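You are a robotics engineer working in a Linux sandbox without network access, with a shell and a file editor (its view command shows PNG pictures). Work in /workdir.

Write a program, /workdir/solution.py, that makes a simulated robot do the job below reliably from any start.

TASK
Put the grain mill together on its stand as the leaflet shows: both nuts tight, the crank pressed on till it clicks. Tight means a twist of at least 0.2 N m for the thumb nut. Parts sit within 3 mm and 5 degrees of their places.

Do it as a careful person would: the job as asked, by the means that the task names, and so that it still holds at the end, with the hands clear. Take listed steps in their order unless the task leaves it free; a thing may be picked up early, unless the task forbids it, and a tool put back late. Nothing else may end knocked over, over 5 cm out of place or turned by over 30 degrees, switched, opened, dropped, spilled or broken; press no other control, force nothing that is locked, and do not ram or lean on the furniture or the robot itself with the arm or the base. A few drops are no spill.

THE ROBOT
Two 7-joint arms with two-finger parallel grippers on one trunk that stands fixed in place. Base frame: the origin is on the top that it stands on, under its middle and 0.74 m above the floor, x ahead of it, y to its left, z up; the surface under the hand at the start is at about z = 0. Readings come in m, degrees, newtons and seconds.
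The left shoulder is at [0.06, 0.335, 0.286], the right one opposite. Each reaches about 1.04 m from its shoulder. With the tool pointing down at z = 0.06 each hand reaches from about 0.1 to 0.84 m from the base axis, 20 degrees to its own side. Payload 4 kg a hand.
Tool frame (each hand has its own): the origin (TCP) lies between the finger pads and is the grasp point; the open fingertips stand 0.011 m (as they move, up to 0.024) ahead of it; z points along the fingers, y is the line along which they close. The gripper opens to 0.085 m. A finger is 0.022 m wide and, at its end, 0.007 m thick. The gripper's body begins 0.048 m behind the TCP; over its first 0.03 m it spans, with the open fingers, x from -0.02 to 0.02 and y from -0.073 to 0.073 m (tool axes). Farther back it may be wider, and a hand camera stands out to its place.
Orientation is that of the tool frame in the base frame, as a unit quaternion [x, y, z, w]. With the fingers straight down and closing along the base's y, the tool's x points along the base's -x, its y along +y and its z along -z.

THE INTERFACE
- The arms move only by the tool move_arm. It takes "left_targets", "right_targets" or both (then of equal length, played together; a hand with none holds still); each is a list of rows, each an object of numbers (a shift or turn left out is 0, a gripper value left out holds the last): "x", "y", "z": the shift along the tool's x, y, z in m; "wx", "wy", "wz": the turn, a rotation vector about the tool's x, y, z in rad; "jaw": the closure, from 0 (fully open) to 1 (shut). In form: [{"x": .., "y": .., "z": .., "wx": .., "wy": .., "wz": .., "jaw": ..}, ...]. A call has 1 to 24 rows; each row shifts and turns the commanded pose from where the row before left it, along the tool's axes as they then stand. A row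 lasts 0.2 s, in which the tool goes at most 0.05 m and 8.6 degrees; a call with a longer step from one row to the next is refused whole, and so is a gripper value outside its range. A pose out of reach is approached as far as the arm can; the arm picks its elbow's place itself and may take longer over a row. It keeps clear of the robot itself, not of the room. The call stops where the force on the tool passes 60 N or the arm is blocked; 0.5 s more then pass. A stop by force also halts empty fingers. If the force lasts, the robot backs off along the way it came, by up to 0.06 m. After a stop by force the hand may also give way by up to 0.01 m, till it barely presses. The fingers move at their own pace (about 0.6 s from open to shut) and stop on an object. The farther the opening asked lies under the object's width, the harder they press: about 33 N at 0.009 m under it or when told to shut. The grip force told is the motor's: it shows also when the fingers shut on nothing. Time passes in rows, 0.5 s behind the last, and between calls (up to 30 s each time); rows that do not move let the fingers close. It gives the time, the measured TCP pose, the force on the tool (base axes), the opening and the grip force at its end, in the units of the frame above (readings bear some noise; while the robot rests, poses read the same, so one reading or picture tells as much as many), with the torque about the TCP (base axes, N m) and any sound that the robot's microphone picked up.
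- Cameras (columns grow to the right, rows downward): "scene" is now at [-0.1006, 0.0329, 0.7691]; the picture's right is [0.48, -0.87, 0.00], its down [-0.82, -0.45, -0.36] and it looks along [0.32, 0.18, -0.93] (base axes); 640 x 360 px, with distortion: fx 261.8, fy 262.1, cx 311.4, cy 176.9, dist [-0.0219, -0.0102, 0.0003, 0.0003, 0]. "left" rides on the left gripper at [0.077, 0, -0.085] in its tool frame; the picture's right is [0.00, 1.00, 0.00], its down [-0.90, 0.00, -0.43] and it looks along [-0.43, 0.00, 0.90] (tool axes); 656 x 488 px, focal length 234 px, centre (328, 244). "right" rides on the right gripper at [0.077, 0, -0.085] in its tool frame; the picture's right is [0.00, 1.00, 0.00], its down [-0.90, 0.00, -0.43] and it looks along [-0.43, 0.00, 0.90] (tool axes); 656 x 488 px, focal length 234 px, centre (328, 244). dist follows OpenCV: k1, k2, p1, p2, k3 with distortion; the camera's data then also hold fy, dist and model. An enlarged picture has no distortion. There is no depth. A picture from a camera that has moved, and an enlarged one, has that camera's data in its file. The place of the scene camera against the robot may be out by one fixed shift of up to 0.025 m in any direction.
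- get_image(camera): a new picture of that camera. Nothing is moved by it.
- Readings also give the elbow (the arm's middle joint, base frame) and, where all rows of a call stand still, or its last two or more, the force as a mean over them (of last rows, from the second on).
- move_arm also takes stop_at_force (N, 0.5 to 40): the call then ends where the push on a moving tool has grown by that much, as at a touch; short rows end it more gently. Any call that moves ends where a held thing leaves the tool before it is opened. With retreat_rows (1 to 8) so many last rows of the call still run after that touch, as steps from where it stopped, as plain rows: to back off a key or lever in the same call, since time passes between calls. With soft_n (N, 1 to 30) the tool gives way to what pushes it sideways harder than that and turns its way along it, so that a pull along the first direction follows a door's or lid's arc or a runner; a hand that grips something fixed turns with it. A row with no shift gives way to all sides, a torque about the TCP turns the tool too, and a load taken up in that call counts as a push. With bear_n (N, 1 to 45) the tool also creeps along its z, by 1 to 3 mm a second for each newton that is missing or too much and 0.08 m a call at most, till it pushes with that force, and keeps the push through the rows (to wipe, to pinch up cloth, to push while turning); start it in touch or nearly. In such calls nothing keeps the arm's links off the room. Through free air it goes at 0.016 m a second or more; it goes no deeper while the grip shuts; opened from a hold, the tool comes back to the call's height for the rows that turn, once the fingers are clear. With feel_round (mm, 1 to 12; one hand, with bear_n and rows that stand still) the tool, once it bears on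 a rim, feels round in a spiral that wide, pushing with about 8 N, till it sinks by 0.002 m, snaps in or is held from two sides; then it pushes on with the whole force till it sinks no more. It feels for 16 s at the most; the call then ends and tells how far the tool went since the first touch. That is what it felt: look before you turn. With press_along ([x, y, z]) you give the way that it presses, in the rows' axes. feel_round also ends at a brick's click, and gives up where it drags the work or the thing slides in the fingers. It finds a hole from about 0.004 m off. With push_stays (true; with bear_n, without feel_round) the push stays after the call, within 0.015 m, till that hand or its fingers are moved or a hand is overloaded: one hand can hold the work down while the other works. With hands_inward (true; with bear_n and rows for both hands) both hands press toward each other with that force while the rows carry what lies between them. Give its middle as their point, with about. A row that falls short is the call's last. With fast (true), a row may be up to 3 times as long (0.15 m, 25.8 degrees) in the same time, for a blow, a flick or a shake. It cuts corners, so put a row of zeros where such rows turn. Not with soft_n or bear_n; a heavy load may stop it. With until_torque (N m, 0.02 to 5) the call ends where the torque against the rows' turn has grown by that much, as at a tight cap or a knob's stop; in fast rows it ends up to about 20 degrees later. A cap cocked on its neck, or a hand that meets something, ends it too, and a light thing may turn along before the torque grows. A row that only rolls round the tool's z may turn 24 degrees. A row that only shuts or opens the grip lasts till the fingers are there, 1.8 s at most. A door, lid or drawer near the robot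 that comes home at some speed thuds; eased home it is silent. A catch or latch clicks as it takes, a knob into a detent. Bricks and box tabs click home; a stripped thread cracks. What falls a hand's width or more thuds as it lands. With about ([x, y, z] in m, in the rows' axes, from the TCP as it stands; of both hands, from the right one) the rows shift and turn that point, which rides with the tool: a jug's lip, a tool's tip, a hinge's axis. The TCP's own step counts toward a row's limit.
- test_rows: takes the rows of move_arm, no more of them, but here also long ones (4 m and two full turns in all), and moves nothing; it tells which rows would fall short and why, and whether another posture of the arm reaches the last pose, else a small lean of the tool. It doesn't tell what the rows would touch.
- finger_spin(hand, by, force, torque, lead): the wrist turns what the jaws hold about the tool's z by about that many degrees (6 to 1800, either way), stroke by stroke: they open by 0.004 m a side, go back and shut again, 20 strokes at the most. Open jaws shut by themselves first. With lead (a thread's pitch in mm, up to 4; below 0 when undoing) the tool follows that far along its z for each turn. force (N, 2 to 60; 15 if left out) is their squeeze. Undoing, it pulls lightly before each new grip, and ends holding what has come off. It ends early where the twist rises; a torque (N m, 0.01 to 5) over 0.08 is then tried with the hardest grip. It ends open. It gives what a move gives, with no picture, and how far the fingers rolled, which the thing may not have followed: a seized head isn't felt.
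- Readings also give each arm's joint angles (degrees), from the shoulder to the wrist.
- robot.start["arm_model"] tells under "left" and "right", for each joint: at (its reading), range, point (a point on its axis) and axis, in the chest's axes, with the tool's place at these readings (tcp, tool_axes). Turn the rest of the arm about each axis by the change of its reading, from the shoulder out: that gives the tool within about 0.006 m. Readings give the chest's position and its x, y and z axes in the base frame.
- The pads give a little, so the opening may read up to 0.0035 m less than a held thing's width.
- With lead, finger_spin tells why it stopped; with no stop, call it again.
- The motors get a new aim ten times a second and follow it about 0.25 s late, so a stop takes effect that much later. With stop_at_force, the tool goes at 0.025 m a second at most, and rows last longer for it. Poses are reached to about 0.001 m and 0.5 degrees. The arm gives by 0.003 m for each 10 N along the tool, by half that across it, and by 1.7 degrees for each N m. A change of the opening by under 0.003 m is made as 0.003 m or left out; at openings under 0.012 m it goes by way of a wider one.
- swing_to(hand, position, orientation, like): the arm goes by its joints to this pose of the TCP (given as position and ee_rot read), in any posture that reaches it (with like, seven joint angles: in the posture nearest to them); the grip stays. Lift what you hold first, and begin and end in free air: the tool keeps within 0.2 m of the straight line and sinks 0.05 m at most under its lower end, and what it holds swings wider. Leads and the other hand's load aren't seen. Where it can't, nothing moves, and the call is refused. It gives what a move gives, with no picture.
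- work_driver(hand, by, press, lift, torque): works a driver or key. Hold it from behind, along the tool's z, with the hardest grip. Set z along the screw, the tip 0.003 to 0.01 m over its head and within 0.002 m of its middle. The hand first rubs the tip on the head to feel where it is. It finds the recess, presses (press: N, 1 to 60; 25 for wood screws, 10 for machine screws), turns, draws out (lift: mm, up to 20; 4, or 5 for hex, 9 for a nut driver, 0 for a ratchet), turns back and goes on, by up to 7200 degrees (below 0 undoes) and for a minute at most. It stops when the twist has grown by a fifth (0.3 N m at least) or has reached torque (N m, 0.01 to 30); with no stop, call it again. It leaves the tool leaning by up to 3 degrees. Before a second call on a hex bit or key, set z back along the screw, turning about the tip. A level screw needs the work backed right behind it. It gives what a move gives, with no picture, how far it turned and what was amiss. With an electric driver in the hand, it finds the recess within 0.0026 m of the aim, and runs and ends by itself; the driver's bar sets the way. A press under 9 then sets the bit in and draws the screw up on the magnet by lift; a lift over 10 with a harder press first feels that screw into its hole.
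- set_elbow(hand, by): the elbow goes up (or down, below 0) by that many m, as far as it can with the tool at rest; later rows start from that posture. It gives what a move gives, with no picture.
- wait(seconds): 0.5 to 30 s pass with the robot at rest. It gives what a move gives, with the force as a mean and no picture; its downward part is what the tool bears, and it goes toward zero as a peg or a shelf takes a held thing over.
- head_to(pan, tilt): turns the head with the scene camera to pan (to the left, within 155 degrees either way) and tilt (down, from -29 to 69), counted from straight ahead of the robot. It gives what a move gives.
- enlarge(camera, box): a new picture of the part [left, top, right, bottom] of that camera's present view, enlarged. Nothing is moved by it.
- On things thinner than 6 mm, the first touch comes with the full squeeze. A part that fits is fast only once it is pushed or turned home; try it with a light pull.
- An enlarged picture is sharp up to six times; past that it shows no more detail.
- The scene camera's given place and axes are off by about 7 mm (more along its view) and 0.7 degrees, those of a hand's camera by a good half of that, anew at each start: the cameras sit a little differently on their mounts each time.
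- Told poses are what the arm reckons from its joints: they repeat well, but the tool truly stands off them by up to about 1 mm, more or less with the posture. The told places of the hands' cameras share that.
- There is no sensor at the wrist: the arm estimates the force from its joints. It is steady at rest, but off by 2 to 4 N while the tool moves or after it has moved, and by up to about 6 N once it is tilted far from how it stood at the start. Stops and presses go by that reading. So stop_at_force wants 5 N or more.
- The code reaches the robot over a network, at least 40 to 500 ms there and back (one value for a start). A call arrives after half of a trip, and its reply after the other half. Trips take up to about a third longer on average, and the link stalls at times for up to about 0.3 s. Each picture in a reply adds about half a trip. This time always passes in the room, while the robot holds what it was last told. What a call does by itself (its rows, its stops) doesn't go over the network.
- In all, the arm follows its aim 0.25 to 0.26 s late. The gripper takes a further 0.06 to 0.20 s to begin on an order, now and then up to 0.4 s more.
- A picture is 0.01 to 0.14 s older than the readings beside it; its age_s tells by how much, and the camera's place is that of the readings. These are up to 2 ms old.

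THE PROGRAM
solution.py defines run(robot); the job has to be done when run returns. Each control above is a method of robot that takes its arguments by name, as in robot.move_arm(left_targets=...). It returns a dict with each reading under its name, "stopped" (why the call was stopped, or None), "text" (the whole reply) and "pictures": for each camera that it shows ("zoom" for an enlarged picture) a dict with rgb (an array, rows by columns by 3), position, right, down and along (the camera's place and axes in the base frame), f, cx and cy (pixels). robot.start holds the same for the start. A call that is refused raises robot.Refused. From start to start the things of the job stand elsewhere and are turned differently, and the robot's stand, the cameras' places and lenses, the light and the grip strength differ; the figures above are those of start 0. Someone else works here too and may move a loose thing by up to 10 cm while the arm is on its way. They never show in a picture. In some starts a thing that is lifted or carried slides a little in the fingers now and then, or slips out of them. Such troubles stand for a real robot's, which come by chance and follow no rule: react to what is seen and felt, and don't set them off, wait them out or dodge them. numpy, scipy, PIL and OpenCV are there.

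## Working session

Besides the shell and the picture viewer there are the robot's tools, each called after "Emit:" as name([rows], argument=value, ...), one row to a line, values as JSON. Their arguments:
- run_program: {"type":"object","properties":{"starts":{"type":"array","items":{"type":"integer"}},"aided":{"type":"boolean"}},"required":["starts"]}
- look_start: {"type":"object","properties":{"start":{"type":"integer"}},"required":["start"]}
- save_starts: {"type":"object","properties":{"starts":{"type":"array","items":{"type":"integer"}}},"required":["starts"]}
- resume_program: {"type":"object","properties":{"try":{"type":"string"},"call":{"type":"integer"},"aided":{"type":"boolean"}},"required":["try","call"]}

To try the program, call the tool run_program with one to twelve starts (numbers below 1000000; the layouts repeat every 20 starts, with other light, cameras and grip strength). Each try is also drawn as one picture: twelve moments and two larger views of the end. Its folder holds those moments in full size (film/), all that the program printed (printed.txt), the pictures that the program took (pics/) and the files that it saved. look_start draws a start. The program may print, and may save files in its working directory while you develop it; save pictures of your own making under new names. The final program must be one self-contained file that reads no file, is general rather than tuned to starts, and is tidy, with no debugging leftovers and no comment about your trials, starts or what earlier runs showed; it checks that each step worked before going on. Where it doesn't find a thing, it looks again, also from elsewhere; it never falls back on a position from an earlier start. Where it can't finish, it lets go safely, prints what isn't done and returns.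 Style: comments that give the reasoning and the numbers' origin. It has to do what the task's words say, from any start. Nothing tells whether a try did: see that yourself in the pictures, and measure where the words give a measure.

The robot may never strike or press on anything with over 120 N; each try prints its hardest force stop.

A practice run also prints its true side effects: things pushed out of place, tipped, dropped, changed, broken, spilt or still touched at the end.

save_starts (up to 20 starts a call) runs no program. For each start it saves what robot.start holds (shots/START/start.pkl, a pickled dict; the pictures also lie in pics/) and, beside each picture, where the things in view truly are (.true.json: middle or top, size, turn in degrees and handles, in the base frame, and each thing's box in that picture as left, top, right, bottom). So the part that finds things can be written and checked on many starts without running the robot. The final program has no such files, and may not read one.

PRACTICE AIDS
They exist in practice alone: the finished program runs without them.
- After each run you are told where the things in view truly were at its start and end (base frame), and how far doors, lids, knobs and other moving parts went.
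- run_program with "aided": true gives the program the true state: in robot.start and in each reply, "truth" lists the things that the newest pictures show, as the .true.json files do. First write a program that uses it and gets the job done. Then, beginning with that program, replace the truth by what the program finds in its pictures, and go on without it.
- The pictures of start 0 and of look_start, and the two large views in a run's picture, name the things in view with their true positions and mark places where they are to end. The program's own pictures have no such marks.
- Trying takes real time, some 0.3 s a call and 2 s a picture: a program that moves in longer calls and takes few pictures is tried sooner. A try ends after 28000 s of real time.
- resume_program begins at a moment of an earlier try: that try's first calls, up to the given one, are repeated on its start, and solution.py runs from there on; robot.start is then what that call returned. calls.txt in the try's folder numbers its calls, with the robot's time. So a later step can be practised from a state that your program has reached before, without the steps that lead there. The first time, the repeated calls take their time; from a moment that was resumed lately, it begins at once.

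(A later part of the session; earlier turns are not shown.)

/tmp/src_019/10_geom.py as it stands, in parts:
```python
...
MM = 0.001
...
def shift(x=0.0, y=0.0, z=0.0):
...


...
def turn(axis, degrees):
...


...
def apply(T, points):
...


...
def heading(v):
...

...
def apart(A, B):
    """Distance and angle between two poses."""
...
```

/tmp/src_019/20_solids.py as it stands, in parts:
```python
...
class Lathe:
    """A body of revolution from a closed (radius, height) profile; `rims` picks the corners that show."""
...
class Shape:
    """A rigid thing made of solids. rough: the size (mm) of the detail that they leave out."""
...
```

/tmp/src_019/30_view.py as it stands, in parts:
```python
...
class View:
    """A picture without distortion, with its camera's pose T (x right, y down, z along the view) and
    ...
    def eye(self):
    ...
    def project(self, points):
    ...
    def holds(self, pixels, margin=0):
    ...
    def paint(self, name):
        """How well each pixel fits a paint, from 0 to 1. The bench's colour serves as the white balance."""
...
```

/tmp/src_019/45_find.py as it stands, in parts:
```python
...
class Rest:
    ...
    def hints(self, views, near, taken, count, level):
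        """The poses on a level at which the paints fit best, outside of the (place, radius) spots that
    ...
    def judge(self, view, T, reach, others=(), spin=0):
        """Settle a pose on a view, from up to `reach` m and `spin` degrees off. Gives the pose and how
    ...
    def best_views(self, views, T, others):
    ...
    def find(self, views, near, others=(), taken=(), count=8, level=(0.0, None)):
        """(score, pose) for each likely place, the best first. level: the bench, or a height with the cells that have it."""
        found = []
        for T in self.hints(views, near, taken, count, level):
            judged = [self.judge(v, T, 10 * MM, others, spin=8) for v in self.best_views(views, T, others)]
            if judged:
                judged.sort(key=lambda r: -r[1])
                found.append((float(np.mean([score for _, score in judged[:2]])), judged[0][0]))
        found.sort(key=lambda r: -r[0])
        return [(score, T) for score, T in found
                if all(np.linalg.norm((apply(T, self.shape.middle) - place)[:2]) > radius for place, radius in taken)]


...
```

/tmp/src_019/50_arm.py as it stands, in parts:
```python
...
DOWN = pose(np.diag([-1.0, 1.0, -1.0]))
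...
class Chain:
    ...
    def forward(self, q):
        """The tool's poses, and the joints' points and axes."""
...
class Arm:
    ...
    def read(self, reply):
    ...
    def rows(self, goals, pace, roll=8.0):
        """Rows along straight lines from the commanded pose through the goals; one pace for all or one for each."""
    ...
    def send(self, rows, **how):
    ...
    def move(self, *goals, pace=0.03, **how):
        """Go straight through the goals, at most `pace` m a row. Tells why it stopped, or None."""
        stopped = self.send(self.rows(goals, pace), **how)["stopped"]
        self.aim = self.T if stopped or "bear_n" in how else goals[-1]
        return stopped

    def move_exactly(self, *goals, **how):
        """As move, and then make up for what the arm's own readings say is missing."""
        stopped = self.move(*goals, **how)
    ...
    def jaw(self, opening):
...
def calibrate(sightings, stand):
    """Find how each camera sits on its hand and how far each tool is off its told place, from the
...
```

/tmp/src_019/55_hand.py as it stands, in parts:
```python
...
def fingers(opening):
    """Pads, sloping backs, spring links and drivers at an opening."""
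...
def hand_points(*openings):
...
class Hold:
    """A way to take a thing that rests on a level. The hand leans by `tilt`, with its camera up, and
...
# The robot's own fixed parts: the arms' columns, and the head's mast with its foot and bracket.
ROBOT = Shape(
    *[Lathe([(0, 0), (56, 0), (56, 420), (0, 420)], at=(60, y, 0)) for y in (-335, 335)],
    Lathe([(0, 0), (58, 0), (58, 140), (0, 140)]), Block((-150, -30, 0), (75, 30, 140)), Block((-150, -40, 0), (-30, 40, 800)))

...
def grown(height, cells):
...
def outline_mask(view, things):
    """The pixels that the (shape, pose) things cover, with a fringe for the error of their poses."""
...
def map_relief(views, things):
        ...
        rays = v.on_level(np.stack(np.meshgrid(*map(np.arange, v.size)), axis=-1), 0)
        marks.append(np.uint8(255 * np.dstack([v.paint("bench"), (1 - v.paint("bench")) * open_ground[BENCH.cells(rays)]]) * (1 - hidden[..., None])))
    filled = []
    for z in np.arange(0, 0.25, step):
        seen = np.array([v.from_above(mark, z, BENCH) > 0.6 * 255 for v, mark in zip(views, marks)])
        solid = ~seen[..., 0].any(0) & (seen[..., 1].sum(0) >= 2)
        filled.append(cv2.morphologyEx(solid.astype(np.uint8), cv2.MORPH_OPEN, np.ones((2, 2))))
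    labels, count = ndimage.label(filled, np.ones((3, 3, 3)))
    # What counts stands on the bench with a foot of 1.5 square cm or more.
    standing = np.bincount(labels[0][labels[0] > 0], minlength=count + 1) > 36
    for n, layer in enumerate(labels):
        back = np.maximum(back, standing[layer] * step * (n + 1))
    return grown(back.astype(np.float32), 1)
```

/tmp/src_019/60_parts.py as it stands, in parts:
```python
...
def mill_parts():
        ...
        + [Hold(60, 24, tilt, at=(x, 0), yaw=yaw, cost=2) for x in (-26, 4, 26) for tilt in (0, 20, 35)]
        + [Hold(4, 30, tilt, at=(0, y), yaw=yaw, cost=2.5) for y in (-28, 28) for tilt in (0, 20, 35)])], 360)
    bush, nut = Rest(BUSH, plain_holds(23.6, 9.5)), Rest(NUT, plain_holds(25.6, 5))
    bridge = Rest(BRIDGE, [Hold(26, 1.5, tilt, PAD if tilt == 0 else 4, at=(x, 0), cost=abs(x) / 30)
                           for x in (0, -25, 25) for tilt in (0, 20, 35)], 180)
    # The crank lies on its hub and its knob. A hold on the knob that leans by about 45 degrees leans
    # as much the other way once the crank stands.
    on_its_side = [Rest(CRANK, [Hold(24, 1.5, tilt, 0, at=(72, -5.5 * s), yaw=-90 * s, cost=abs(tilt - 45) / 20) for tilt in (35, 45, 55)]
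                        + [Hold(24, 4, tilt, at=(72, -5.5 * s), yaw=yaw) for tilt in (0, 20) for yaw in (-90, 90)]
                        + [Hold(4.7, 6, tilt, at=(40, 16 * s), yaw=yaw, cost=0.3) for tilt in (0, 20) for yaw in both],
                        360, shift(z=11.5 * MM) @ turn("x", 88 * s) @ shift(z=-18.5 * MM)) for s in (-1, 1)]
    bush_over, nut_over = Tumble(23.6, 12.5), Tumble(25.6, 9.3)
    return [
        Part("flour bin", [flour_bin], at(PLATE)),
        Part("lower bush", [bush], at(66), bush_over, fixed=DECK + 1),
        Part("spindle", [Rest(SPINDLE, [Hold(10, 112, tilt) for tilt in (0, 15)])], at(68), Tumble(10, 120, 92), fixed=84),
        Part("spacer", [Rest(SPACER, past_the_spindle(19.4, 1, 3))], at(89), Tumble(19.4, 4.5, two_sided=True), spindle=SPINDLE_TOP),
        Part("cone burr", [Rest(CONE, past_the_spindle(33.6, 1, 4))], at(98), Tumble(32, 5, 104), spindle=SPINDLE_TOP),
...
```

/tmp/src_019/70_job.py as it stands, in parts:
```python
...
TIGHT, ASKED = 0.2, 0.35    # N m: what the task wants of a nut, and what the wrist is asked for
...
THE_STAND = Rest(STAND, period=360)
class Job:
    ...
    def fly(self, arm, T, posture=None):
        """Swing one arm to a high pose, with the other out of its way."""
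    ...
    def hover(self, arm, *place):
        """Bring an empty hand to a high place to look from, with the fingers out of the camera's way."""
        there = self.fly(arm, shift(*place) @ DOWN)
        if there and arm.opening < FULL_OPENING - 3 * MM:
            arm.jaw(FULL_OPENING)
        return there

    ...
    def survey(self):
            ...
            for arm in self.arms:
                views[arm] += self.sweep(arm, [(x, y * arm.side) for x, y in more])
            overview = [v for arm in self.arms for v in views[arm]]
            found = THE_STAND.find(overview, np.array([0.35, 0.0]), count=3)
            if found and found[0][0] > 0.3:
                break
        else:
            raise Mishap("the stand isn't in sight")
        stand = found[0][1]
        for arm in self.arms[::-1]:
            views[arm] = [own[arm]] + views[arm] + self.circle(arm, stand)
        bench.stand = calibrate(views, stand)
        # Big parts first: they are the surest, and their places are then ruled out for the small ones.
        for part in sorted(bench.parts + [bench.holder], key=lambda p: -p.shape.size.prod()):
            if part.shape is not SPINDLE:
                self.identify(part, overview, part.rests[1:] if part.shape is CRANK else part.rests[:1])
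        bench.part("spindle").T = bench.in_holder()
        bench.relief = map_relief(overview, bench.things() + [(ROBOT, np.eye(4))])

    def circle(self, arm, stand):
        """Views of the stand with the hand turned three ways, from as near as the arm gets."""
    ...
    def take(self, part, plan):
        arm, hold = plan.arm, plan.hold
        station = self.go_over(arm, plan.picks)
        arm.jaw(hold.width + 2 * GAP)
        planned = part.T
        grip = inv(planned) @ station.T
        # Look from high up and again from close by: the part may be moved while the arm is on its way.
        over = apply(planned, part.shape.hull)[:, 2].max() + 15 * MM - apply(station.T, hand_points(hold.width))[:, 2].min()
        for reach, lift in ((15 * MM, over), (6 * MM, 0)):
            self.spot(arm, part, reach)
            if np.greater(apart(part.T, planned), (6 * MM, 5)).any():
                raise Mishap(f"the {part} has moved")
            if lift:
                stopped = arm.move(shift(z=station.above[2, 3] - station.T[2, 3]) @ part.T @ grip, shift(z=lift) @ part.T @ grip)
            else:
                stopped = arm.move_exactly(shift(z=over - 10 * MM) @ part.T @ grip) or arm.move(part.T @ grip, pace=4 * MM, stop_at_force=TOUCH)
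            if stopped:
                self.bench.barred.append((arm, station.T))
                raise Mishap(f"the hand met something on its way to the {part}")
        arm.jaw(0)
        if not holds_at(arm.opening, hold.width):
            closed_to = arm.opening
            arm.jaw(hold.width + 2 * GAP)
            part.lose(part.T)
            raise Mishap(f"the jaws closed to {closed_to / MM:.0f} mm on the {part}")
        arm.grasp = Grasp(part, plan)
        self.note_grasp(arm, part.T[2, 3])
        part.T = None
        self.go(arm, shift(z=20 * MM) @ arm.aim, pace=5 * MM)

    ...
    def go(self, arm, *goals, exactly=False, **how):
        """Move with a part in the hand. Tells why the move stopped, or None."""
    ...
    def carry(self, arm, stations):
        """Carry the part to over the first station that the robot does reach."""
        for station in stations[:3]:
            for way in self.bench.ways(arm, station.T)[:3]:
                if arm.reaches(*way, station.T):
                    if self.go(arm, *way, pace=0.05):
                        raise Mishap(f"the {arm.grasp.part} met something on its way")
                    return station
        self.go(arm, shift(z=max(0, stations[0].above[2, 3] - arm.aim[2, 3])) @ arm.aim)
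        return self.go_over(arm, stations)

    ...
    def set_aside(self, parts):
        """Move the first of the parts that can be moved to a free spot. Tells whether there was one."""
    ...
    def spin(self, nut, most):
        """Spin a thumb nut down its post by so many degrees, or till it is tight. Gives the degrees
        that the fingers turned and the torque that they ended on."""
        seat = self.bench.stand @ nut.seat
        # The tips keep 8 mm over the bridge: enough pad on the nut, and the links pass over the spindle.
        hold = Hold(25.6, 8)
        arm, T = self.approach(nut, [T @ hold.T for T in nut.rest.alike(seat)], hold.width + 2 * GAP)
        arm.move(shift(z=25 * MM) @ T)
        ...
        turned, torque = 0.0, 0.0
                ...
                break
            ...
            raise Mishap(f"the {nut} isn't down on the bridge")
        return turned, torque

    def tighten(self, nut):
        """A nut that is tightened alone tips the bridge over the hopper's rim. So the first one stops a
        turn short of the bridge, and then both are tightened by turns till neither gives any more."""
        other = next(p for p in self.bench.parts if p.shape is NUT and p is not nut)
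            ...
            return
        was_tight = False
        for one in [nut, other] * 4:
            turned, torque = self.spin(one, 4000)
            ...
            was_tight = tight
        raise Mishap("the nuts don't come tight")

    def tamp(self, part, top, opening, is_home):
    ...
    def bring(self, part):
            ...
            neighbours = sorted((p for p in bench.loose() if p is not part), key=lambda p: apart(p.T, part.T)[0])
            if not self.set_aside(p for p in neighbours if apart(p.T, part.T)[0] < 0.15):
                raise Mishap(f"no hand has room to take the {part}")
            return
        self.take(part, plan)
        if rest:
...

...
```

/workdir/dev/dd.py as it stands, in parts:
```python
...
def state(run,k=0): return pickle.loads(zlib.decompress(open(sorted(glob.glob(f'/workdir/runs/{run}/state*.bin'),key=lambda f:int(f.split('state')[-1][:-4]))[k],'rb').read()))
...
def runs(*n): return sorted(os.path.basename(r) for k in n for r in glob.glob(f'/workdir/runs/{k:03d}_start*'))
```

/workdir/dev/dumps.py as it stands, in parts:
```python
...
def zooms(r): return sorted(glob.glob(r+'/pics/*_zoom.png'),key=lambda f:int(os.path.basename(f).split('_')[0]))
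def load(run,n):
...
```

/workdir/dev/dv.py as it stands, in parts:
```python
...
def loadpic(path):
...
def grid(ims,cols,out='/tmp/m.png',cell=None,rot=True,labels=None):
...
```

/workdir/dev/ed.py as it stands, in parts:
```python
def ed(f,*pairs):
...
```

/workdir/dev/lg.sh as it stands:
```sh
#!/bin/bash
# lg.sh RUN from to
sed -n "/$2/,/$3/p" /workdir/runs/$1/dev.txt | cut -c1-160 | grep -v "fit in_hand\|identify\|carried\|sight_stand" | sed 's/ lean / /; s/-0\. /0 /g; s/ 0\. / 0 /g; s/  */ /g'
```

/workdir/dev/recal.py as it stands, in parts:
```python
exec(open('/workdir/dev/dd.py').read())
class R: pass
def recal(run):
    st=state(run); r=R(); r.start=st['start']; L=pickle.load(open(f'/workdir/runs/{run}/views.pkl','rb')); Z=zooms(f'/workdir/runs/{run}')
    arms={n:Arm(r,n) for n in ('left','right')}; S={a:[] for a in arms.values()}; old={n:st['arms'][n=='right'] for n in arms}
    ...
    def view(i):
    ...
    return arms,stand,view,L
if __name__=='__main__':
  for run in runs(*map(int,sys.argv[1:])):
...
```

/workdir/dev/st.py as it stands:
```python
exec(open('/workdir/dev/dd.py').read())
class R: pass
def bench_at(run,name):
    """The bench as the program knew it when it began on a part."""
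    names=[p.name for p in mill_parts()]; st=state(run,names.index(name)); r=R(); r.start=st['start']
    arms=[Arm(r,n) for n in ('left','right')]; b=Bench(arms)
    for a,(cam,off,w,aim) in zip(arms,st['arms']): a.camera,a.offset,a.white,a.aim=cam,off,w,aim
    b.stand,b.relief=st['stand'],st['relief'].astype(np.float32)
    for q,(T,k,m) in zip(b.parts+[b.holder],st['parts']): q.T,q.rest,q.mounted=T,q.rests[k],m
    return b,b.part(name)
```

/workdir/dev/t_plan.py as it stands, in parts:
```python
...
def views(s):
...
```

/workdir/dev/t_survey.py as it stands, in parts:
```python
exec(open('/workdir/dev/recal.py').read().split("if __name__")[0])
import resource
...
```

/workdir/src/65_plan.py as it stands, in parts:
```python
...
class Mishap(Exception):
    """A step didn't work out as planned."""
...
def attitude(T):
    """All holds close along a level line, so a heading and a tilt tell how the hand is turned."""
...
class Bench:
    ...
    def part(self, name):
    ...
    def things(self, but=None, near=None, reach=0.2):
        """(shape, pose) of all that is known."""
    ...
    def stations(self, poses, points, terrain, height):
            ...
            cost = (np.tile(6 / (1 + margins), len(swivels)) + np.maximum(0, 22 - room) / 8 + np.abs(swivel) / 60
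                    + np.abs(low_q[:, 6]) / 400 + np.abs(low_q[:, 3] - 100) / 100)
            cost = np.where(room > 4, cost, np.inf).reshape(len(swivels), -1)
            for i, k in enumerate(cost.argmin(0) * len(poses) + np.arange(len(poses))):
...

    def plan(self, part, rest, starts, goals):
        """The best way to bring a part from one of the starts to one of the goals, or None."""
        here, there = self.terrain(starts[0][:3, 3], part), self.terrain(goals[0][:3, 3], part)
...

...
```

```bash
cd /workdir; cat src/10_geom.py src/20_solids.py
```

```text
import itertools
import re

import cv2
import numpy as np
from scipy import ndimage
from scipy.spatial.transform import Rotation

MM = 0.001
UP = np.array([0.0, 0.0, 1.0])


# ----------------------------------------------------------------------------------------------
# Poses: 4 x 4 matrices, lengths in m, angles in degrees unless a name says otherwise
# ----------------------------------------------------------------------------------------------

def pose(rot=None, pos=(0.0, 0.0, 0.0)):
    T = np.eye(4)
    if rot is not None:
        T[:3, :3] = rot
    T[:3, 3] = pos
    return T


def shift(x=0.0, y=0.0, z=0.0):
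    return pose(None, (x, y, z))


def exp_rot(rad):
    return cv2.Rodrigues(np.asarray(rad, float))[0]


def log_rot(rot):
    return Rotation.from_matrix(rot).as_rotvec()


def turn(axis, degrees):
    return pose(exp_rot(np.eye(3)["xyz".index(axis)] * np.radians(degrees)))


def twist(v):
    """The pose for a shift v[:3] and a rotation vector v[3:]."""
    return pose(exp_rot(v[3:]), v[:3])


def inv(T):
    return pose(T[:3, :3].T, -T[:3, :3].T @ T[:3, 3])


def apply(T, points):
    return np.asarray(points, float) @ T[:3, :3].T + T[:3, 3]


def unit(v):
    return v / np.maximum(np.linalg.norm(v, axis=-1, keepdims=True), 1e-12)


def wrap(degrees, period=360.0):
    return (degrees + period / 2) % period - period / 2


def heading(v):
    return np.degrees(np.arctan2(v[1], v[0]))


def lean(T):
    """The angle of a pose's z from the vertical."""
    return np.degrees(np.arccos(np.clip(T[2, 2], -1, 1)))


def apart(A, B):
    """Distance and angle between two poses."""
    return np.linalg.norm(A[:3, 3] - B[:3, 3]), np.degrees(np.linalg.norm(log_rot(A[:3, :3].T @ B[:3, :3])))


# ----------------------------------------------------------------------------------------------
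# Solids: they give the edges that a camera sees and tell what a ray hits. Sizes are given in mm.
# ----------------------------------------------------------------------------------------------

class Lathe:
    """A body of revolution from a closed (radius, height) profile; `rims` picks the corners that show."""

    def __init__(self, profile, paint=None, at=(0, 0, 0), along="z", rims=None, walls=True):
        self.profile = np.array(profile, float) * MM
        self.paint, self.walls = paint, walls
        self.T = shift(*np.array(at, float) * MM) @ turn("y", 90 if along == "x" else 0)
        self.rims = [i for i in range(len(profile)) if profile[i][0] > 0] if rims is None else rims
        self.sides = list(zip(self.profile, np.roll(self.profile, -1, axis=0)))

    def edges(self, eye, step):
        points, ways = [np.zeros((0, 3))], [np.zeros((0, 3))]
        for r, z in self.profile[self.rims]:
            a = np.linspace(0, 2 * np.pi, max(12, int(2 * np.pi * r / step)), endpoint=False)
            points.append(np.column_stack([r * np.cos(a), r * np.sin(a), np.full(len(a), z)]))
            ways.append(np.column_stack([-np.sin(a), np.cos(a), np.zeros(len(a))]))
        # The outline of a wall lies where the line of sight grazes it. Profiles run outward along
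        # the underside, so the outer walls are those that rise.
        for (r0, z0), (r1, z1) in self.sides if self.walls else ():
            if z1 - z0 < 2 * MM:
                continue
            graze = (r0 + (r1 - r0) / (z1 - z0) * (eye[2] - z0)) / max(np.hypot(eye[0], eye[1]), 1e-9)
            if abs(graze) < 1:
                for a in np.arctan2(eye[1], eye[0]) + np.array([-1, 1]) * np.arccos(graze):
                    p, w = line_samples([r0 * np.cos(a), r0 * np.sin(a), z0], [r1 * np.cos(a), r1 * np.sin(a), z1], step)
                    points.append(p)
                    ways.append(w)
        return np.vstack(points), np.vstack(ways)

    def hit(self, start, way, near):
        """How far each ray goes to the surface (inf if it misses); hits nearer than `near` don't count."""
        best = np.full(len(way), np.inf)
        a0 = way[:, 0] ** 2 + way[:, 1] ** 2
        b0 = start[:, 0] * way[:, 0] + start[:, 1] * way[:, 1]
        c0 = start[:, 0] ** 2 + start[:, 1] ** 2
        with np.errstate(divide="ignore", invalid="ignore"):
            for (r0, z0), (r1, z1) in self.sides:
                if abs(z1 - z0) < 1e-6:
                    t = (z0 - start[:, 2]) / way[:, 2]
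                    rr = c0 + t * (2 * b0 + t * a0)
                    best = np.where((t > near) & (rr > min(r0, r1) ** 2) & (rr < max(r0, r1) ** 2) & (t < best), t, best)
                elif max(r0, r1) > 0:
                    slope = (r1 - r0) / (z1 - z0)
                    r, dr = r0 + slope * (start[:, 2] - z0), slope * way[:, 2]
                    a, b, c = a0 - dr * dr, b0 - r * dr, c0 - r * r
                    root = np.sqrt(b * b - a * c)
                    for t in ((-b - root) / a, (-b + root) / a):
                        z = start[:, 2] + t * way[:, 2]
                        best = np.where((t > near) & (z > min(z0, z1)) & (z < max(z0, z1)) & (t < best), t, best)
        return best

    def hull(self):
        a = np.linspace(0, 2 * np.pi, 16, endpoint=False)
        return np.vstack([np.column_stack([r * np.cos(a), r * np.sin(a), np.full(16, z)]) for r, z in self.profile])

    def surface(self, step):
        rings = np.vstack([np.linspace(a, b, 2 + int(np.linalg.norm(b - a) / step)) for a, b in self.sides])
        return np.array([(r * np.cos(a), r * np.sin(a), z) for r, z in rings
                         for a in np.linspace(0, 2 * np.pi, 4 + int(2 * np.pi * r / step), endpoint=False)])


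class Block:
    """A box between two corners; `rims` picks the edges that show, by a test of their middle in mm."""

    def __init__(self, low, high, paint=None, rims=None):
        self.low, self.high = np.minimum(low, high) * MM, np.maximum(low, high) * MM
        self.paint, self.T = paint, np.eye(4)
        corners = self.hull()
        self.lines = [(a, b) for a, b in itertools.combinations(corners, 2)
                      if np.count_nonzero(a != b) == 1 and (rims is None or rims(*((a + b) / 2 / MM)))]

    def edges(self, eye, step):
        found = [line_samples(a, b, step) for a, b in self.lines] + [(np.zeros((0, 3)),) * 2]
        return np.vstack([f[0] for f in found]), np.vstack([f[1] for f in found])

    def hit(self, start, way, near):
        with np.errstate(divide="ignore", invalid="ignore"):
            t0, t1 = (self.low - start) / way, (self.high - start) / way
        enter, leave = np.nanmax(np.minimum(t0, t1), axis=1), np.nanmin(np.maximum(t0, t1), axis=1)
        return np.where(leave > np.maximum(enter, near), np.maximum(enter, near), np.inf)

    def hull(self):
        return np.array(list(itertools.product(*zip(self.low, self.high))))

    def surface(self, step):
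        ticks = [np.linspace(a, b, 2 + int((b - a) / step)) for a, b in zip(self.low, self.high)]
        points = np.stack(np.meshgrid(*ticks), axis=-1).reshape(-1, 3)
        return points[np.any((points == self.low) | (points == self.high), axis=1)]


def line_samples(a, b, step):
    a, b = np.asarray(a, float), np.asarray(b, float)
    n = max(1, int(np.linalg.norm(b - a) / step))
    return a + (b - a) * ((np.arange(n) + 0.5) / n)[:, None], np.tile(unit(b - a), (n, 1))


class Shape:
    """A rigid thing made of solids. rough: the size (mm) of the detail that they leave out."""

    def __init__(self, *solids, rough=0.1):
        self.solids, self.rough = solids, rough * MM
        self.hull = np.vstack([apply(s.T, s.hull()) for s in solids])
        self.middle = (self.hull.min(0) + self.hull.max(0)) / 2
        self.size = self.hull.max(0) - self.hull.min(0)

    def edges(self, eye, step):
        found = [(s.T, *s.edges(apply(inv(s.T), eye), step)) for s in self.solids]
        return np.vstack([apply(T, p) for T, p, _ in found]), np.vstack([w @ T[:3, :3].T for T, _, w in found])

    def surface(self, step=5 * MM):
        return np.vstack([apply(s.T, s.surface(step)) for s in self.solids])

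    def hits(self, start, way, near=0.0):
        """One row for each solid: how far each ray goes to it."""
        start = np.broadcast_to(start, way.shape)
        return np.array([s.hit((start - s.T[:3, 3]) @ s.T[:3, :3], way @ s.T[:3, :3], near) for s in self.solids])


def heights(shape, T, places):
    """How high a shape stands over each (x, y) place; -inf beside it."""
    above = np.column_stack([places.reshape(-1, 2), np.ones(places.size // 2)])
    down = np.tile(unit(-T[2, :3] + 1e-6), (len(above), 1))
    return 1 - shape.hits(apply(inv(T), above), down).min(0).reshape(places.shape[:-1])


def in_sight(points, eye, things):
    """Which points see the eye past the (shape, pose) things."""
    way = unit(eye - points)
    far = np.linalg.norm(eye - points, axis=1)
    clear = np.ones(len(points), bool)
    for shape, T in things:
        back = inv(T)
        # A ray that starts on an outline grazes its own surface, so the first 0.7 mm are free.
        clear &= shape.hits(apply(back, points), way @ back[:3, :3].T, 0.7 * MM).min(0) > far
    return clear
```

```bash
cd /workdir; export OMP_NUM_THREADS=1; cat > /tmp/e1.py <<'E'
import sys; sys.path.insert(0,'/workdir/dev'); from ed import ed
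ed('45_find.py','''        found = []
        for T in self.hints(views, near, taken, count, level):
            judged = [self.judge(v, T, 10 * MM, others, spin=8) for v in self.best_views(views, T, others)]
''','''        found, reach = [], max(10 * MM, self.shape.size[:2].max() / 6)       # paint tells a big thing's place less well
        for T in self.hints(views, near, taken, count, level):
            judged = [self.judge(v, T, reach, others, spin=8) for v in self.best_views(views, T, others)]
''')
ed('70_job.py','''        stand = found[0][1]
        for arm in self.arms[::-1]:
            views[arm] = [own[arm]] + views[arm] + self.circle(arm, stand)
        bench.stand = calibrate(views, stand)
''','''        stand = found[0][1]
        close = {arm: self.circle(arm, stand) for arm in self.arms[::-1]}
        stand = max((THE_STAND.judge(v, stand, 15 * MM, spin=8) for arm in close for v in close[arm]), key=lambda r: r[1], default=[stand])[0]
        bench.stand = calibrate({arm: [own[arm]] + views[arm] + close[arm] for arm in self.arms}, stand)
''')
E
python3 /tmp/e1.py; cat dev/dv.py | head -30; cat > /tmp/t1.py <<'E'
exec(open('/workdir/dev/recal.py').read().split("if __name__")[0])
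for run in sys.argv[1:]:
    st=state(run); r=R(); r.start=st['start']; L=pickle.load(open(f'/workdir/runs/{run}/views.pkl','rb')); Z=zooms(f'/workdir/runs/{run}')
    arms={n:Arm(r,n) for n in ('left','right')}; old={n:st['arms'][n=='right'] for n in arms}
    V=[]; C=[]; n0=sum(e['stack']==['survey'] for e in L)
    for i,e in enumerate(L[:n0]):
        if i in (0,7): continue
        a=arms[e['arm']]; v=View(loadpic(Z[i]),e['tool']@a.camera,old[e['arm']][2]); v.covers=[(fingers(e['opening']),e['tool'])]; (V if i<14 else C).append(v)
    f=THE_STAND.find(V,np.array([0.35,0]),count=3)
    print(run,[(round(s,2),(T[:2,3]/MM).round().tolist(),round(heading(T[:,0]),1)) for s,T in f], '|', [(round(s,2),round(heading(T[:,0]),1)) for T,s in [THE_STAND.judge(v,f[0][1],15*MM,spin=8) for v in C]])
E
time python3 /tmp/t1.py $(cd runs; ls -d 019_* 018_start{2,5,8,10} 017_*) | sed 's/np.float64//g'
```

```text
import glob, json, pickle, sys, os, time
ROOT='/workdir/'
def load_src(upto='99'):
    return ''.join(open(f).read() for f in sorted(glob.glob(ROOT+'src/*.py')) if os.path.basename(f)[:2]<=upto)
exec(compile(load_src(os.environ.get('UPTO','89')),'src','exec'))
np.set_printoptions(precision=4,suppress=True,linewidth=200)
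from PIL import Image
def loadpic(path):
    d=json.load(open(path[:-4]+'.json'))
    for k in ('position','right','down','along'): d[k]=np.array(d[k])
    d['rgb']=np.array(Image.open(path).convert('RGB'))
    return d
def told(p): return pose(Rotation.from_matrix(np.column_stack([p['right'],p['down'],p['along']])).as_matrix(),p['position'])
def overlay(view, things, k=2, gamma=0.7, crop=None):
    im=cv2.resize((255*(view.rgb/255.)**gamma).astype(np.uint8),None,fx=k,fy=k,interpolation=cv2.INTER_CUBIC)
    pts=[]
    for shape,T in things:
        tr=Trace(view,shape,T,2,others=[t for t in things if t[0] is not shape or t[1] is not T],spacing=5)
        o,w=tr.match()
        for p,oo,ww in zip(tr.at,o,w):
            col=(0,255,0) if abs(oo)<1 and ww>0.3 else (255,0,255)
            cv2.circle(im,tuple(np.round(((p+.5)*k-.5)*4).astype(int)),4,col,-1,cv2.LINE_AA,2)
        pts.append(tr.at)
    if crop:
        p=np.vstack(pts)*k
        if len(p):
            lo=np.maximum(p.min(0)-20,0).astype(int);hi=(p.max(0)+20).astype(int)
            im=im[lo[1]:hi[1],lo[0]:hi[0]]
    return im
def grid(ims,cols,out='/tmp/m.png',cell=None,rot=True,labels=None):
017_start0 [(0.62, [380.0, 49.0], (-0.0)), (0.21, [378.0, 77.0], (-0.5)), (0.16, [318.0, 97.0], (79.9))] | [((0.5), (0.0)), ((0.61), (0.1)), ((0.62), (-0.2)), ((0.27), (-0.4)), ((0.4), (-0.4)), ((0.39), (0.3))]
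017_start1 [(0.73, [383.0, 53.0], (-0.2)), (0.19, [382.0, 71.0], (0.0)), (0.11, [297.0, 61.0], (-0.0))] | [((0.56), (-0.2)), ((0.66), (-0.4)), ((0.65), (-0.5)), ((0.66), (-0.1)), ((0.74), (0.2)), ((0.72), (0.1))]
017_start3 [(0.55, [381.0, 48.0], (0.1)), (0.19, [372.0, 71.0], (-0.4)), (0.12, [345.0, 50.0], (-0.4))] | [((0.66), (-0.0)), ((0.61), (-0.4)), ((0.63), (-0.3)), ((0.32), (-1.7)), ((0.39), (0.1)), ((0.42), (-0.6))]
017_start5 [(0.74, [384.0, 52.0], (0.2)), (0.19, [377.0, 23.0], (0.6)), (0.16, [318.0, 89.0], (89.4))] | [((0.37), (0.4)), ((0.41), (-0.0)), ((0.37), (0.5)), ((0.69), (0.2)), ((0.7), (0.2)), ((0.7), (0.4))]
018_start10 [(0.67, [381.0, -48.0], (0.3)), (0.21, [380.0, -67.0], (0.1)), (0.13, [348.0, -45.0], (0.3))] | [((0.48), (0.6)), ((0.59), (0.3)), ((0.6), (0.1)), ((0.57), (-0.5)), ((0.64), (0.1)), ((0.61), (0.1))]
018_start2 [(0.63, [379.0, 162.0], (-0.1)), (0.26, [376.0, 148.0], (5.4)), (0.13, [314.0, 177.0], (92.1))] | [((0.73), (0.0)), ((0.75), (0.2)), ((0.7), (0.1)), ((0.56), (0.0)), ((0.59), (0.5)), ((0.54), (0.2))]
018_start5 [(0.74, [384.0, 53.0], (0.2)), (0.18, [385.0, 26.0], (1.4)), (0.16, [317.0, 87.0], (89.9))] | [((0.37), (0.6)), ((0.43), (-0.0)), ((0.37), (0.4)), ((0.69), (0.4)), ((0.71), (0.3)), ((0.7), (0.3))]
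018_start8 [(0.68, [384.0, -2.0], (-0.2)), (0.27, [373.0, 15.0], (-8.3)), (0.16, [308.0, 29.0], (91.6))] | [((0.6), (-0.2)), ((0.61), (-0.2)), ((0.71), (-0.4)), ((0.26), (0.1)), ((0.31), (0.1)), ((0.34), (0.1))]
019_start11 [(0.65, [385.0, 103.0], (-0.2)), (0.23, [383.0, 109.0], (-8.2)), (0.15, [302.0, 103.0], (0.0))] | [((0.33), (1.1)), ((0.39), (-0.7)), ((0.38), (1.7)), ((0.49), (-0.4)), ((0.56), (0.0)), ((0.56), (0.0))]
019_start12 [(0.69, [332.0, -53.0], (-0.1)), (0.2, [332.0, -72.0], (-0.1)), (0.12, [253.0, -22.0], (0.1))] | [((0.54), (-0.1)), ((0.61), (-0.1)), ((0.63), (-0.3)), ((0.3), (-0.1)), ((0.35), (-0.1)), ((0.43), (-0.1))]
019_start13 [(0.78, [377.0, 53.0], (-0.1)), (0.19, [406.0, 52.0], (0.6)), (0.11, [297.0, 29.0], (0.1))] | [((0.31), (-0.1)), ((0.35), (0.5)), ((0.36), (-0.4)), ((0.74), (-0.2)), ((0.8), (-0.0)), ((0.72), (-0.1))]
019_start14 [(0.6, [380.0, 150.0], (0.2)), (0.27, [383.0, 153.0], (-3.4)), (0.14, [302.0, 195.0], (90.2))] | [((0.59), (0.1)), ((0.58), (0.0)), ((0.56), (0.3)), ((0.31), (0.3)), ((0.38), (0.3)), ((0.4), (0.0))]
019_start15 [(0.6, [387.0, 44.0], (-0.6)), (0.15, [426.0, 52.0], (0.3)), (0.12, [326.0, 46.0], (-0.5))] | [((0.48), (-0.3)), ((0.54), (0.6)), ((0.58), (-0.1)), ((0.56), (-0.4)), ((0.47), (-0.1)), ((0.53), (-0.0))]
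019_start19 [(0.61, [381.0, -353.0], (-0.5)), (0.14, [387.0, 354.0], (0.4)), (0.12, [431.0, 312.0], (2.1))] | [((0.41), (-0.4)), ((0.5), (-0.1)), ((0.48), (-0.4)), ((0.52), (0.0)), ((0.53), (-0.4)), ((0.49), (-0.4))]
019_start4 [(0.57, [382.0, 49.0], (0.2)), (0.19, [378.0, 69.0], (-0.0)), (0.09, [296.0, 23.0], (-0.1))] | [((0.5), (0.2)), ((0.58), (0.1)), ((0.57), (0.1)), ((0.29), (-0.2)), ((0.37), (-0.0)), ((0.32), (0.5))]
019_start6 [(0.53, [380.0, 48.0], (-0.1)), (0.18, [379.0, 67.0], (0.3)), (0.12, [338.0, 49.0], (0.3))] | [((0.35), (-0.5)), ((0.39), (-0.5)), ((0.36), (-0.2)), ((0.37), (-0.1)), ((0.39), (-0.1)), ((0.38), (-0.1))]
019_start7 [(0.65, [378.0, 147.0], (0.0)), (0.21, [381.0, 165.0], (0.2)), (0.15, [295.0, 196.0], (90.3))] | [((0.66), (0.4)), ((0.65), (0.2)), ((0.63), (0.2)), ((0.43), (-0.4)), ((0.49), (0.2)), ((0.5), (0.1))]
019_start9 [(0.74, [373.0, 51.0], (-0.1)), (0.16, [403.0, 54.0], (0.3)), (0.11, [295.0, 31.0], (0.2))] | [((0.66), (-0.1)), ((0.57), (0.0)), ((0.63), (0.4)), ((0.66), (-0.1)), ((0.66), (0.0)), ((0.65), (0.2))]
real	1m58.137s
user	1m51.134s
sys	0m1.434s
```

```bash
cd /workdir; export OMP_NUM_THREADS=1; cat > /tmp/t4.py <<'E'
exec(open('/workdir/dev/dd.py').read())
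out=[]
for run in runs(16,17,18,19):
    try: L=pickle.load(open(f'/workdir/runs/{run}/views.pkl','rb'))
    except Exception: continue
    for e in L:
        if 'note_grasp' in e['stack']:
            T=e['tool']; col=np.array([0.06,-0.335 if e['arm']=='left' else 0.335]); 
            line=apply(T,[(0,0,-z) for z in np.linspace(0,0.3,7)]); body=apply(T,hand_points(e['opening']))
            d=np.linalg.norm(line[:,:2]-col,axis=1); out.append((d.min(),run,e['arm'],(T[:3,3]/MM).round(),np.round(attitude(T)),(d[[0,-1]]/MM).round(),round(np.linalg.norm(body[:,:2]-col,axis=1).min()/MM)))
for o in sorted(out,key=lambda o:o[0])[:14]: print(*o[1:])
E
python3 /tmp/t4.py; dev/lg.sh 019_start4 "== right thumb" "taken" | head -40; cat dev/t_plan.py
```

```text
017_start0 right [295. 387.  36.] [-140.   45.] [240. 109.] 62
019_start4 right [ 75. 222.  29.] [46. -0.] [114. 114.] 62
019_start9 right [169. 283.  28.] [-76.  20.] [120. 203.] 73
018_start9 right [159. 176.  47.] [-211.   15.] [188. 123.] 66
019_start11 left [ 212. -106.   26.] [-150.   45.] [274. 123.] 71
019_start4 left [ 127. -228.   34.] [-170.    0.] [127. 125.] 77
019_start9 right [ 96. 171.  47.] [-213.   15.] [168. 126.] 75
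019_start14 right [135. 234.  33.] [-180.    0.] [126. 127.] 71
019_start14 right [257. 423.  37.] [-120.   45.] [216. 132.] 80
019_start12 left [ 153. -247.   34.] [-190.   -0.] [128. 128.] 73
018_start10 left [ 183. -289.   25.] [-250.   45.] [131. 251.] 72
017_start0 right [135. 198.  47.] [-184.   15.] [156. 132.] 78
019_start6 left [ 183. -286.   35.] [-267.   15.] [132. 172.] 73
017_start1 right [194. 305.  36.] [-70.  40.] [137. 292.] 90
[583 1213] == right thumb nut MB 352
[583 1213] route right tilt -0 pick 1.0 place 1.1 
[589 1234] judge [0.4 0.8 0 ] [0. 0 0.] 0.51 v101 err [0 0.7 0 ] 0.0/0
[592 1236] judge [-0.2 0.2 0 ] [0. 0 0.] 0.48 v102 err [-0.2 0.9 0 ] 0.0/0
[597 1241] MISHAP in take the jaws closed to 0 mm on the right thumb nut
[597 1241] search right thumb nut [ 73.8 221.9 7. ]
[615 1295] examined right thumb nut [ 73.1 220.4 0 ] 189 0.47 (array([ 74. , 220.8, 0.9]), ' err [ 0 -0.2 1. ] 1.0/0') views to 125
[615 1295] found right thumb nut [ 74. 220.8 0 ] err [ 0 -0.2 0 ] 0.0/0
[615 1295] route right tilt -0 pick 1.0 place 1.0 
[618 1319] no reach right [ 74. 220.8 29. ] right hand would fall short: row 1 (row 1: the arm would meet the other arm; short by 0.213 m and 0.0 degrees; 
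[623 1335] judge [-0.3 0.6 0 ] [0. 0 0.] 0.48 v103 err [-0.3 0.4 0 ] 0.0/0
[626 1337] judge [-0.2 0.3 0 ] [0. 0 0.] 0.51 v104 err [-0.4 0.7 0 ] 0.0/0
[631 1343] MISHAP in take the jaws closed to 0 mm on the right thumb nut
[631 1343] search right thumb nut [ 73.6 221.7 7. ]
[648 1395] examined right thumb nut [ 73.4 221.1 0 ] 189 0.54 (array([ 73.6, 220.8, -0.7]), ' err [-0.4 -0.2 -0.6] 0.8/0') views to 132
[648 1395] found right thumb nut [ 73.6 220.8 0 ] err [-0.4 -0.2 0 ] 0.0/0
[648 1395] route right tilt -0 pick 1.3 place 1.0 
[654 1428] judge [0.5 1.5 0 ] [0. 0 0.] 0.51 v105 err [0.1 1.3 0 ] 0.0/0
[657 1431] judge [ 0.3 -0.3 0 ] [0. 0 0.] 0.61 v106 err [0.4 1. 0 ] 0.0/0
[664 1437] fit note_grasp [-0.4 -0.4 0 ] [0. 0 0.] 0.67 v107 err [0.4 0.5 0 ] 0.0/0
[665 1439] taken, opening 25.5
exec(open('/workdir/dev/data.py').read())
def views(s):
    log=survey(s); V=[]
    for h in ('left','right'):
        b=np.median(np.vstack([e['zoom']['rgb'][::4,::4].reshape(-1,3) for e in log if e['hand']==h and e['T'][0,3]<0.4]),0)
        for e in log:
            if e['hand']==h:
                v=View(e['zoom'],told(e['zoom']),b); v.covers=[(fingers(e['w']),e['T'])]; V.append(v)
    return V
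class R: pass
def world(s):
    r=R(); r.start=pickle.load(open(f'/workdir/shots/{s}/start.pkl','rb'))
    B=Bench([Arm(r,'left'),Arm(r,'right')]); TR=truth(s); used=[]
    for p in B.parts+[B.holder]:
        t=[t for t in TR if p.name.endswith(t['name']) and t not in used and not(t['name']=='spindle' and p is B.holder)]
        if not t and p is B.holder: p.T=B.part('spindle').T@inv(IN_HOLDER); continue
        used.append(t[0]); p.T=true_pose(t[0])
        if p.name=='crank':
            p.rest=min(p.rests[1:3],key=lambda r:np.linalg.norm(r.T[2,:3]-p.T[2,:3]))
            m=apply(p.T,p.shape.middle); p.T=shift(*m[:2])@turn('z',heading(p.T[:,0]))@p.rest.poses[0]
    f=f'/tmp/world{s}.pkl'
    if not os.path.exists(f):
        V=views(s); B.stand=Rest(STAND,period=360).find(V,np.array([0.35,0]),count=3)[0][1]
        pickle.dump((B.stand,map_relief(V,B.things()+[(ROBOT,np.eye(4))])),open(f,'wb'))
    B.stand,B.relief=pickle.load(open(f,'rb'))
    return B
if __name__=='__main__':
  for s in map(int,sys.argv[1:]):
    B=world(s); line=f'{s}:'; t0=time.time()
    for q in B.in_the_lane():
        pl=B.way_aside(q); line+=f' LANE {q} {bool(pl)}'
        if pl: q.T=inv(ALOFT)@pl.places[0].T@inv(pl.grip)
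    for p in B.parts:
        seat=B.stand@p.seat; line+=f" {p.name.split()[-1][:4]}="
        for k in range(4):
            try: pl,rest=B.route(p,p.rests[0].alike(B.stand@HALF_IN if p.name=='flour bin' else seat))
            except Mishap: line+='NONE'; break
            if not pl: line+='NONE'; break
            line+=f"{pl.arm.name[0]}{lean(pl.hold.T@DOWN):.0f}/{pl.picks[0].cost:.0f}/{pl.places[0].cost:.0f}"
            if rest is None: break
            line+='>'; p.T,p.rest=inv(ALOFT)@pl.places[0].T@inv(pl.grip),rest
        p.T=seat; p.mounted=True
    print(line,f'{time.time()-t0:.0f}s',flush=True)
```

```bash
cd /workdir; export OMP_NUM_THREADS=1; cat > /tmp/t5.py <<'E'
exec(open('/workdir/dev/recal.py').read().split("if __name__")[0])
exec(open('/workdir/dev/st.py').read())
run='019_start4'; arms,stand,view,L=recal(run); b,p=bench_at(run,'flour bin')
ov=[view(i) for i in list(range(1,7))+list(range(8,14))]; things=b.things()+[(ROBOT,np.eye(4))]
c=np.array([0.445,0.05,0.03]); ims=[]
for v in ov:
    u=v.project(c)
    if v.holds(u):
        im=(255*(v.rgb/255.)**0.7).astype(np.uint8); hid=outline_mask(v,things+v.covers); m=(v.paint('bench')<0.4)&(hid==0); im2=im.copy(); im2[m]=(255,0,255)
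        lo=np.maximum(u-110,0).astype(int); ims+= [i[lo[1]:lo[1]+220,lo[0]:lo[0]+220] for i in (im,im2)]
grid(ims,4,cell=(300,300),rot=False)
E
python3 /tmp/t5.py; python3 - <<'E'
import json,glob,collections
C=collections.Counter()
for s in range(20):
    T={}
    for f in glob.glob(f'/workdir/shots/{s}/**/*.true.json',recursive=True):
        d=json.load(open(f)); 
        for t in (d['things'] if isinstance(d,dict) else d): T[t['name']]=t
    C.update(T.keys())
print(C)
E
```

```text
Counter({'flour bin': 20, 'bush': 20, 'spindle': 20, 'spacer': 20, 'cone burr': 20, 'burr housing': 20, 'ring burr': 20, 'hopper': 20, 'bridge': 20, 'setting ring': 20, 'thumb nut': 20, 'crank': 20, 'spindle holder': 17, 'grain mill leaflet': 17, 'docker handle': 3, 'sieve frame': 2, 'sweeper': 1})
```

View /tmp/m.png

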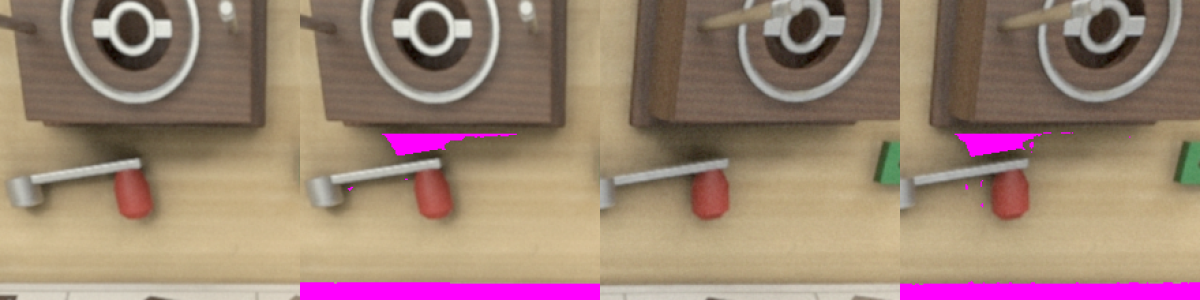

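```bash
cd /workdir; export OMP_NUM_THREADS=1; cat > /tmp/e2.py <<'E'
import sys; sys.path.insert(0,'/workdir/dev'); from ed import ed
ed('55_hand.py','''    # What counts stands on the bench with a foot of 1.5 square cm or more.
    standing = np.bincount(labels[0][labels[0] > 0], minlength=count + 1) > 36
''','''    # What counts stands on the bench with a foot of 1.5 square cm or more, outside of the 30 mm of
    # deep shade round the tall things that are known.
    standing = np.bincount(labels[0][(labels[0] > 0) & (grown(under, 15) < 0.04)], minlength=count + 1) > 36
''',
'''ROBOT = Shape(
    *[Lathe([(0, 0), (56, 0), (56, 420), (0, 420)], at=(60, y, 0)) for y in (-335, 335)],
''','''MAST = np.array([-0.07, 0.0])
ROBOT = Shape(
    *[Lathe([(0, 0), (56, 0), (56, 420), (0, 420)], at=(60, y, 0)) for y in (-335, 335)],
''')
ed('60_parts.py','for tilt in (0, 20) for yaw in (-90, 90)]','for tilt in (0, 10, 20, 30) for yaw in (-90, 90)]',
 '''+ [Hold(4.7, 6, tilt, at=(40, 16 * s), yaw=yaw, cost=0.3) for tilt in (0, 20) for yaw in both],''',
 '''+ [Hold(4.7, 6, tilt, at=(x, 16 * s), yaw=yaw, cost=abs(x - 46) / 20) for x in (26, 40) for tilt in (0, 20, 35) for yaw in both],''')
ed('50_arm.py','''        stopped = self.send(self.rows(goals, pace), **how)["stopped"]
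        self.aim = self.T if stopped or "bear_n" in how else goals[-1]
        return stopped
''','''        stopped = self.send(self.rows(goals, pace), **how)["stopped"]
        if not stopped and np.greater(apart(self.T, goals[-1]), (6 * MM, 4)).any():
            stopped = "it fell short"       # of a joint's end, or to keep clear of the robot itself
        self.aim = self.T if stopped else goals[-1]
        return stopped
''')
ed('65_plan.py','''                    + np.abs(low_q[:, 6]) / 400 + np.abs(low_q[:, 3] - 100) / 100)
''','''                    + np.abs(low_q[:, 6]) / 400 + np.abs(low_q[:, 3] - 100) / 100 + self.crowding(arm, low_q))
''','''    def plan(self, part, rest, starts, goals):
''','''    def crowding(self, arm, postures):
        """A cost for postures near the mast or the other arm's column. The robot keeps a wide berth
        round its own parts and may refuse them."""
        T, points, _ = arm.chain.forward(postures)
        elbow, wrist, camera = points[:, 3], points[:, 5], (T @ arm.camera)[:, :3, 3]
        body = np.array([elbow, (elbow + wrist) / 2, wrist, camera, T[:, :3, 3]])[..., :2]
        column = arm.chain.points[0, :2] * (1, -1)
        return sum(np.maximum(0, 0.18 - np.linalg.norm(body - place, axis=2).min(0)) for place in (MAST, column)) / 0.025

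    def plan(self, part, rest, starts, goals):
''')
ed('70_job.py','''        there = self.fly(arm, shift(*place) @ DOWN)
''','''        # The camera looks ahead of the fingers. Near the robot the hand leans to see right up to its foot.
        there = self.fly(arm, shift(*place) @ DOWN @ turn("y", 8 if place[0] < 0.3 else 0))
''','''                    if self.go(arm, *way, pace=0.05):
                        raise Mishap(f"the {arm.grasp.part} met something on its way")
''','''                    if self.go(arm, *way, pace=0.05):
                        self.bench.barred.append((arm, station.T))
                        raise Mishap(f"the {arm.grasp.part} was stopped on its way")
''','''                raise Mishap(f"the hand met something on its way to the {part}")
        arm.jaw(0)
''','''                raise Mishap(f"the hand was stopped on its way to the {part}")
        arm.jaw(0)
''','''            if not self.set_aside(p for p in neighbours if apart(p.T, part.T)[0] < 0.15):
                raise Mishap(f"no hand has room to take the {part}")
''','''            if not self.set_aside(p for p in neighbours if apart(p.T, part.T)[0] < 0.15):
                bench.barred.clear()
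                raise Mishap(f"no hand has room to take the {part}")
''',
('        was_tight = False\n','        raise Mishap("the nuts don\'t come tight")\n'),'''        torques = []
        for one in [nut, other] * 4:
            torques.append(self.spin(one, 4000))
            if len(torques) >= 4 and min(torques[-2:]) > 1.2 * TIGHT:
                nut.done = other.done = True
                return
''','''        """Spin a thumb nut down its post by so many degrees, or till it is tight. Gives the degrees
        that the fingers turned and the torque that they ended on."""''','''        """Spin a thumb nut down its post by so many degrees, or till it is tight. Gives the torque that it ended on."""''',
'        return turned, torque\n','        return torque\n','''turn short of the bridge, and then both are tightened by turns till neither gives any more."""''','''turn short of the bridge, and then both are tightened by turns, at least twice each."""''')
E
cat dev/ed.py; python3 /tmp/e2.py; grep -n "def tighten" -A18 src/70_job.py; grep -n "bear_n" src/*.py; grep -h "spun" runs/019*/dev.txt | cut -c11- | sed 's/np.float64//g; s/ thumb nut//' | tr '\n' ';' | cut -c1-2500
```

```text
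def ed(f,*pairs):
    p='/workdir/src/'+f if '/' not in f else '/workdir/'+f; s=open(p).read()
    for a,b in zip(pairs[::2],pairs[1::2]):
        if isinstance(a,tuple):
            i=s.index(a[0]); j=s.index(a[1],i) if a[1] else len(s); s=s[:i]+b+s[j:]
        else:
            assert s.count(a)==1,(s.count(a),a); s=s.replace(a,b)
    open(p,'w').write(s)
537:    def tighten(self, nut):
538-        """A nut that is tightened alone tips the bridge over the hopper's rim. So the first one stops a
539-        turn short of the bridge, and then both are tightened by turns, at least twice each."""
540-        other = next(p for p in self.bench.parts if p.shape is NUT and p is not nut)
541-        if not other.mounted:
542-            self.spin(nut, (nut.T[2, 3] - nut.seat[2, 3] - PITCH) / PITCH * 360)
543-            return
544-        torques = []
545-        for one in [nut, other] * 4:
546-            torques.append(self.spin(one, 4000))
547-            if len(torques) >= 4 and min(torques[-2:]) > 1.2 * TIGHT:
548-                nut.done = other.done = True
549-                return
550-        raise Mishap("the nuts don't come tight")
551-
552-    def tamp(self, part, top, opening, is_home):
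553-        """Press on a part's top (mm over its underside) with the fingertips, harder each time, till
554-        is_home(its height over the seat). Gives the arm and that height."""
555-        home = self.bench.stand @ part.seat @ shift(z=top * MM + tip_ahead(opening))
src/70_job.py:325:        arm.send([{}] * 8, bear_n=force, press_along=(arm.aim[:3, :3].T @ way).tolist(), **how)
  spun left (1800.0, 0.0);  spun right (2239.0, 0.35);  spun left (220.0, 0.3);  spun right (1.0, 0.35);  spun left (11.0, 0.35);  spun right (191.0, 0.35);  spun left (1710.0, 0.0);  spun right (2218.0, 0.35);  spun left (320.0, 0.35);  spun right (49.0, 0.35);  spun left (37.0, 0.35);  spun right (201.0, 0.35);  spun left (1800.0, 0.0);  spun right (2264.0, 0.35);  spun left (541.0, 0.35);  spun right (11.0, 0.35);  spun left (223.0, 0.35);  spun right (11.0, 0.35);  spun left (1790.0, 0.0);  spun right (2264.0, 0.35);  spun left (244.0, 0.35);  spun right (22.0, 0.35);  spun left (21.0, 0.35);  spun right (68.0, 0.35);  spun left (1800.0, 0.0);  spun right (2258.0, 0.35);  spun left (173.0, 0.29);  spun right (21.0, 0.35);  spun left (31.0, 0.35);  spun right (21.0, 0.35);  spun left (1800.0, 0.0);  spun right (2248.0, 0.35);  spun left (142.0, 0.3);  spun right (2.0, 0.35);  spun left (43.0, 0.35);  spun right (1.0, 0.35);  spun left (1800.0, 0.0);  spun right (2213.0, 0.35);  spun left (220.0, 0.26);  spun right (114.0, 0.35);  spun left (264.0, 0.35);  spun right (21.0, 0.35);  spun left (269.0, 0.35);  spun right (22.0, 0.35);  spun left (1800.0, 0.0);  spun right (2254.0, 0.35);  spun left (260.0, 0.35);  spun right (21.0, 0.35);  spun left (22.0, 0.35);  spun right (22.0, 0.35);
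```

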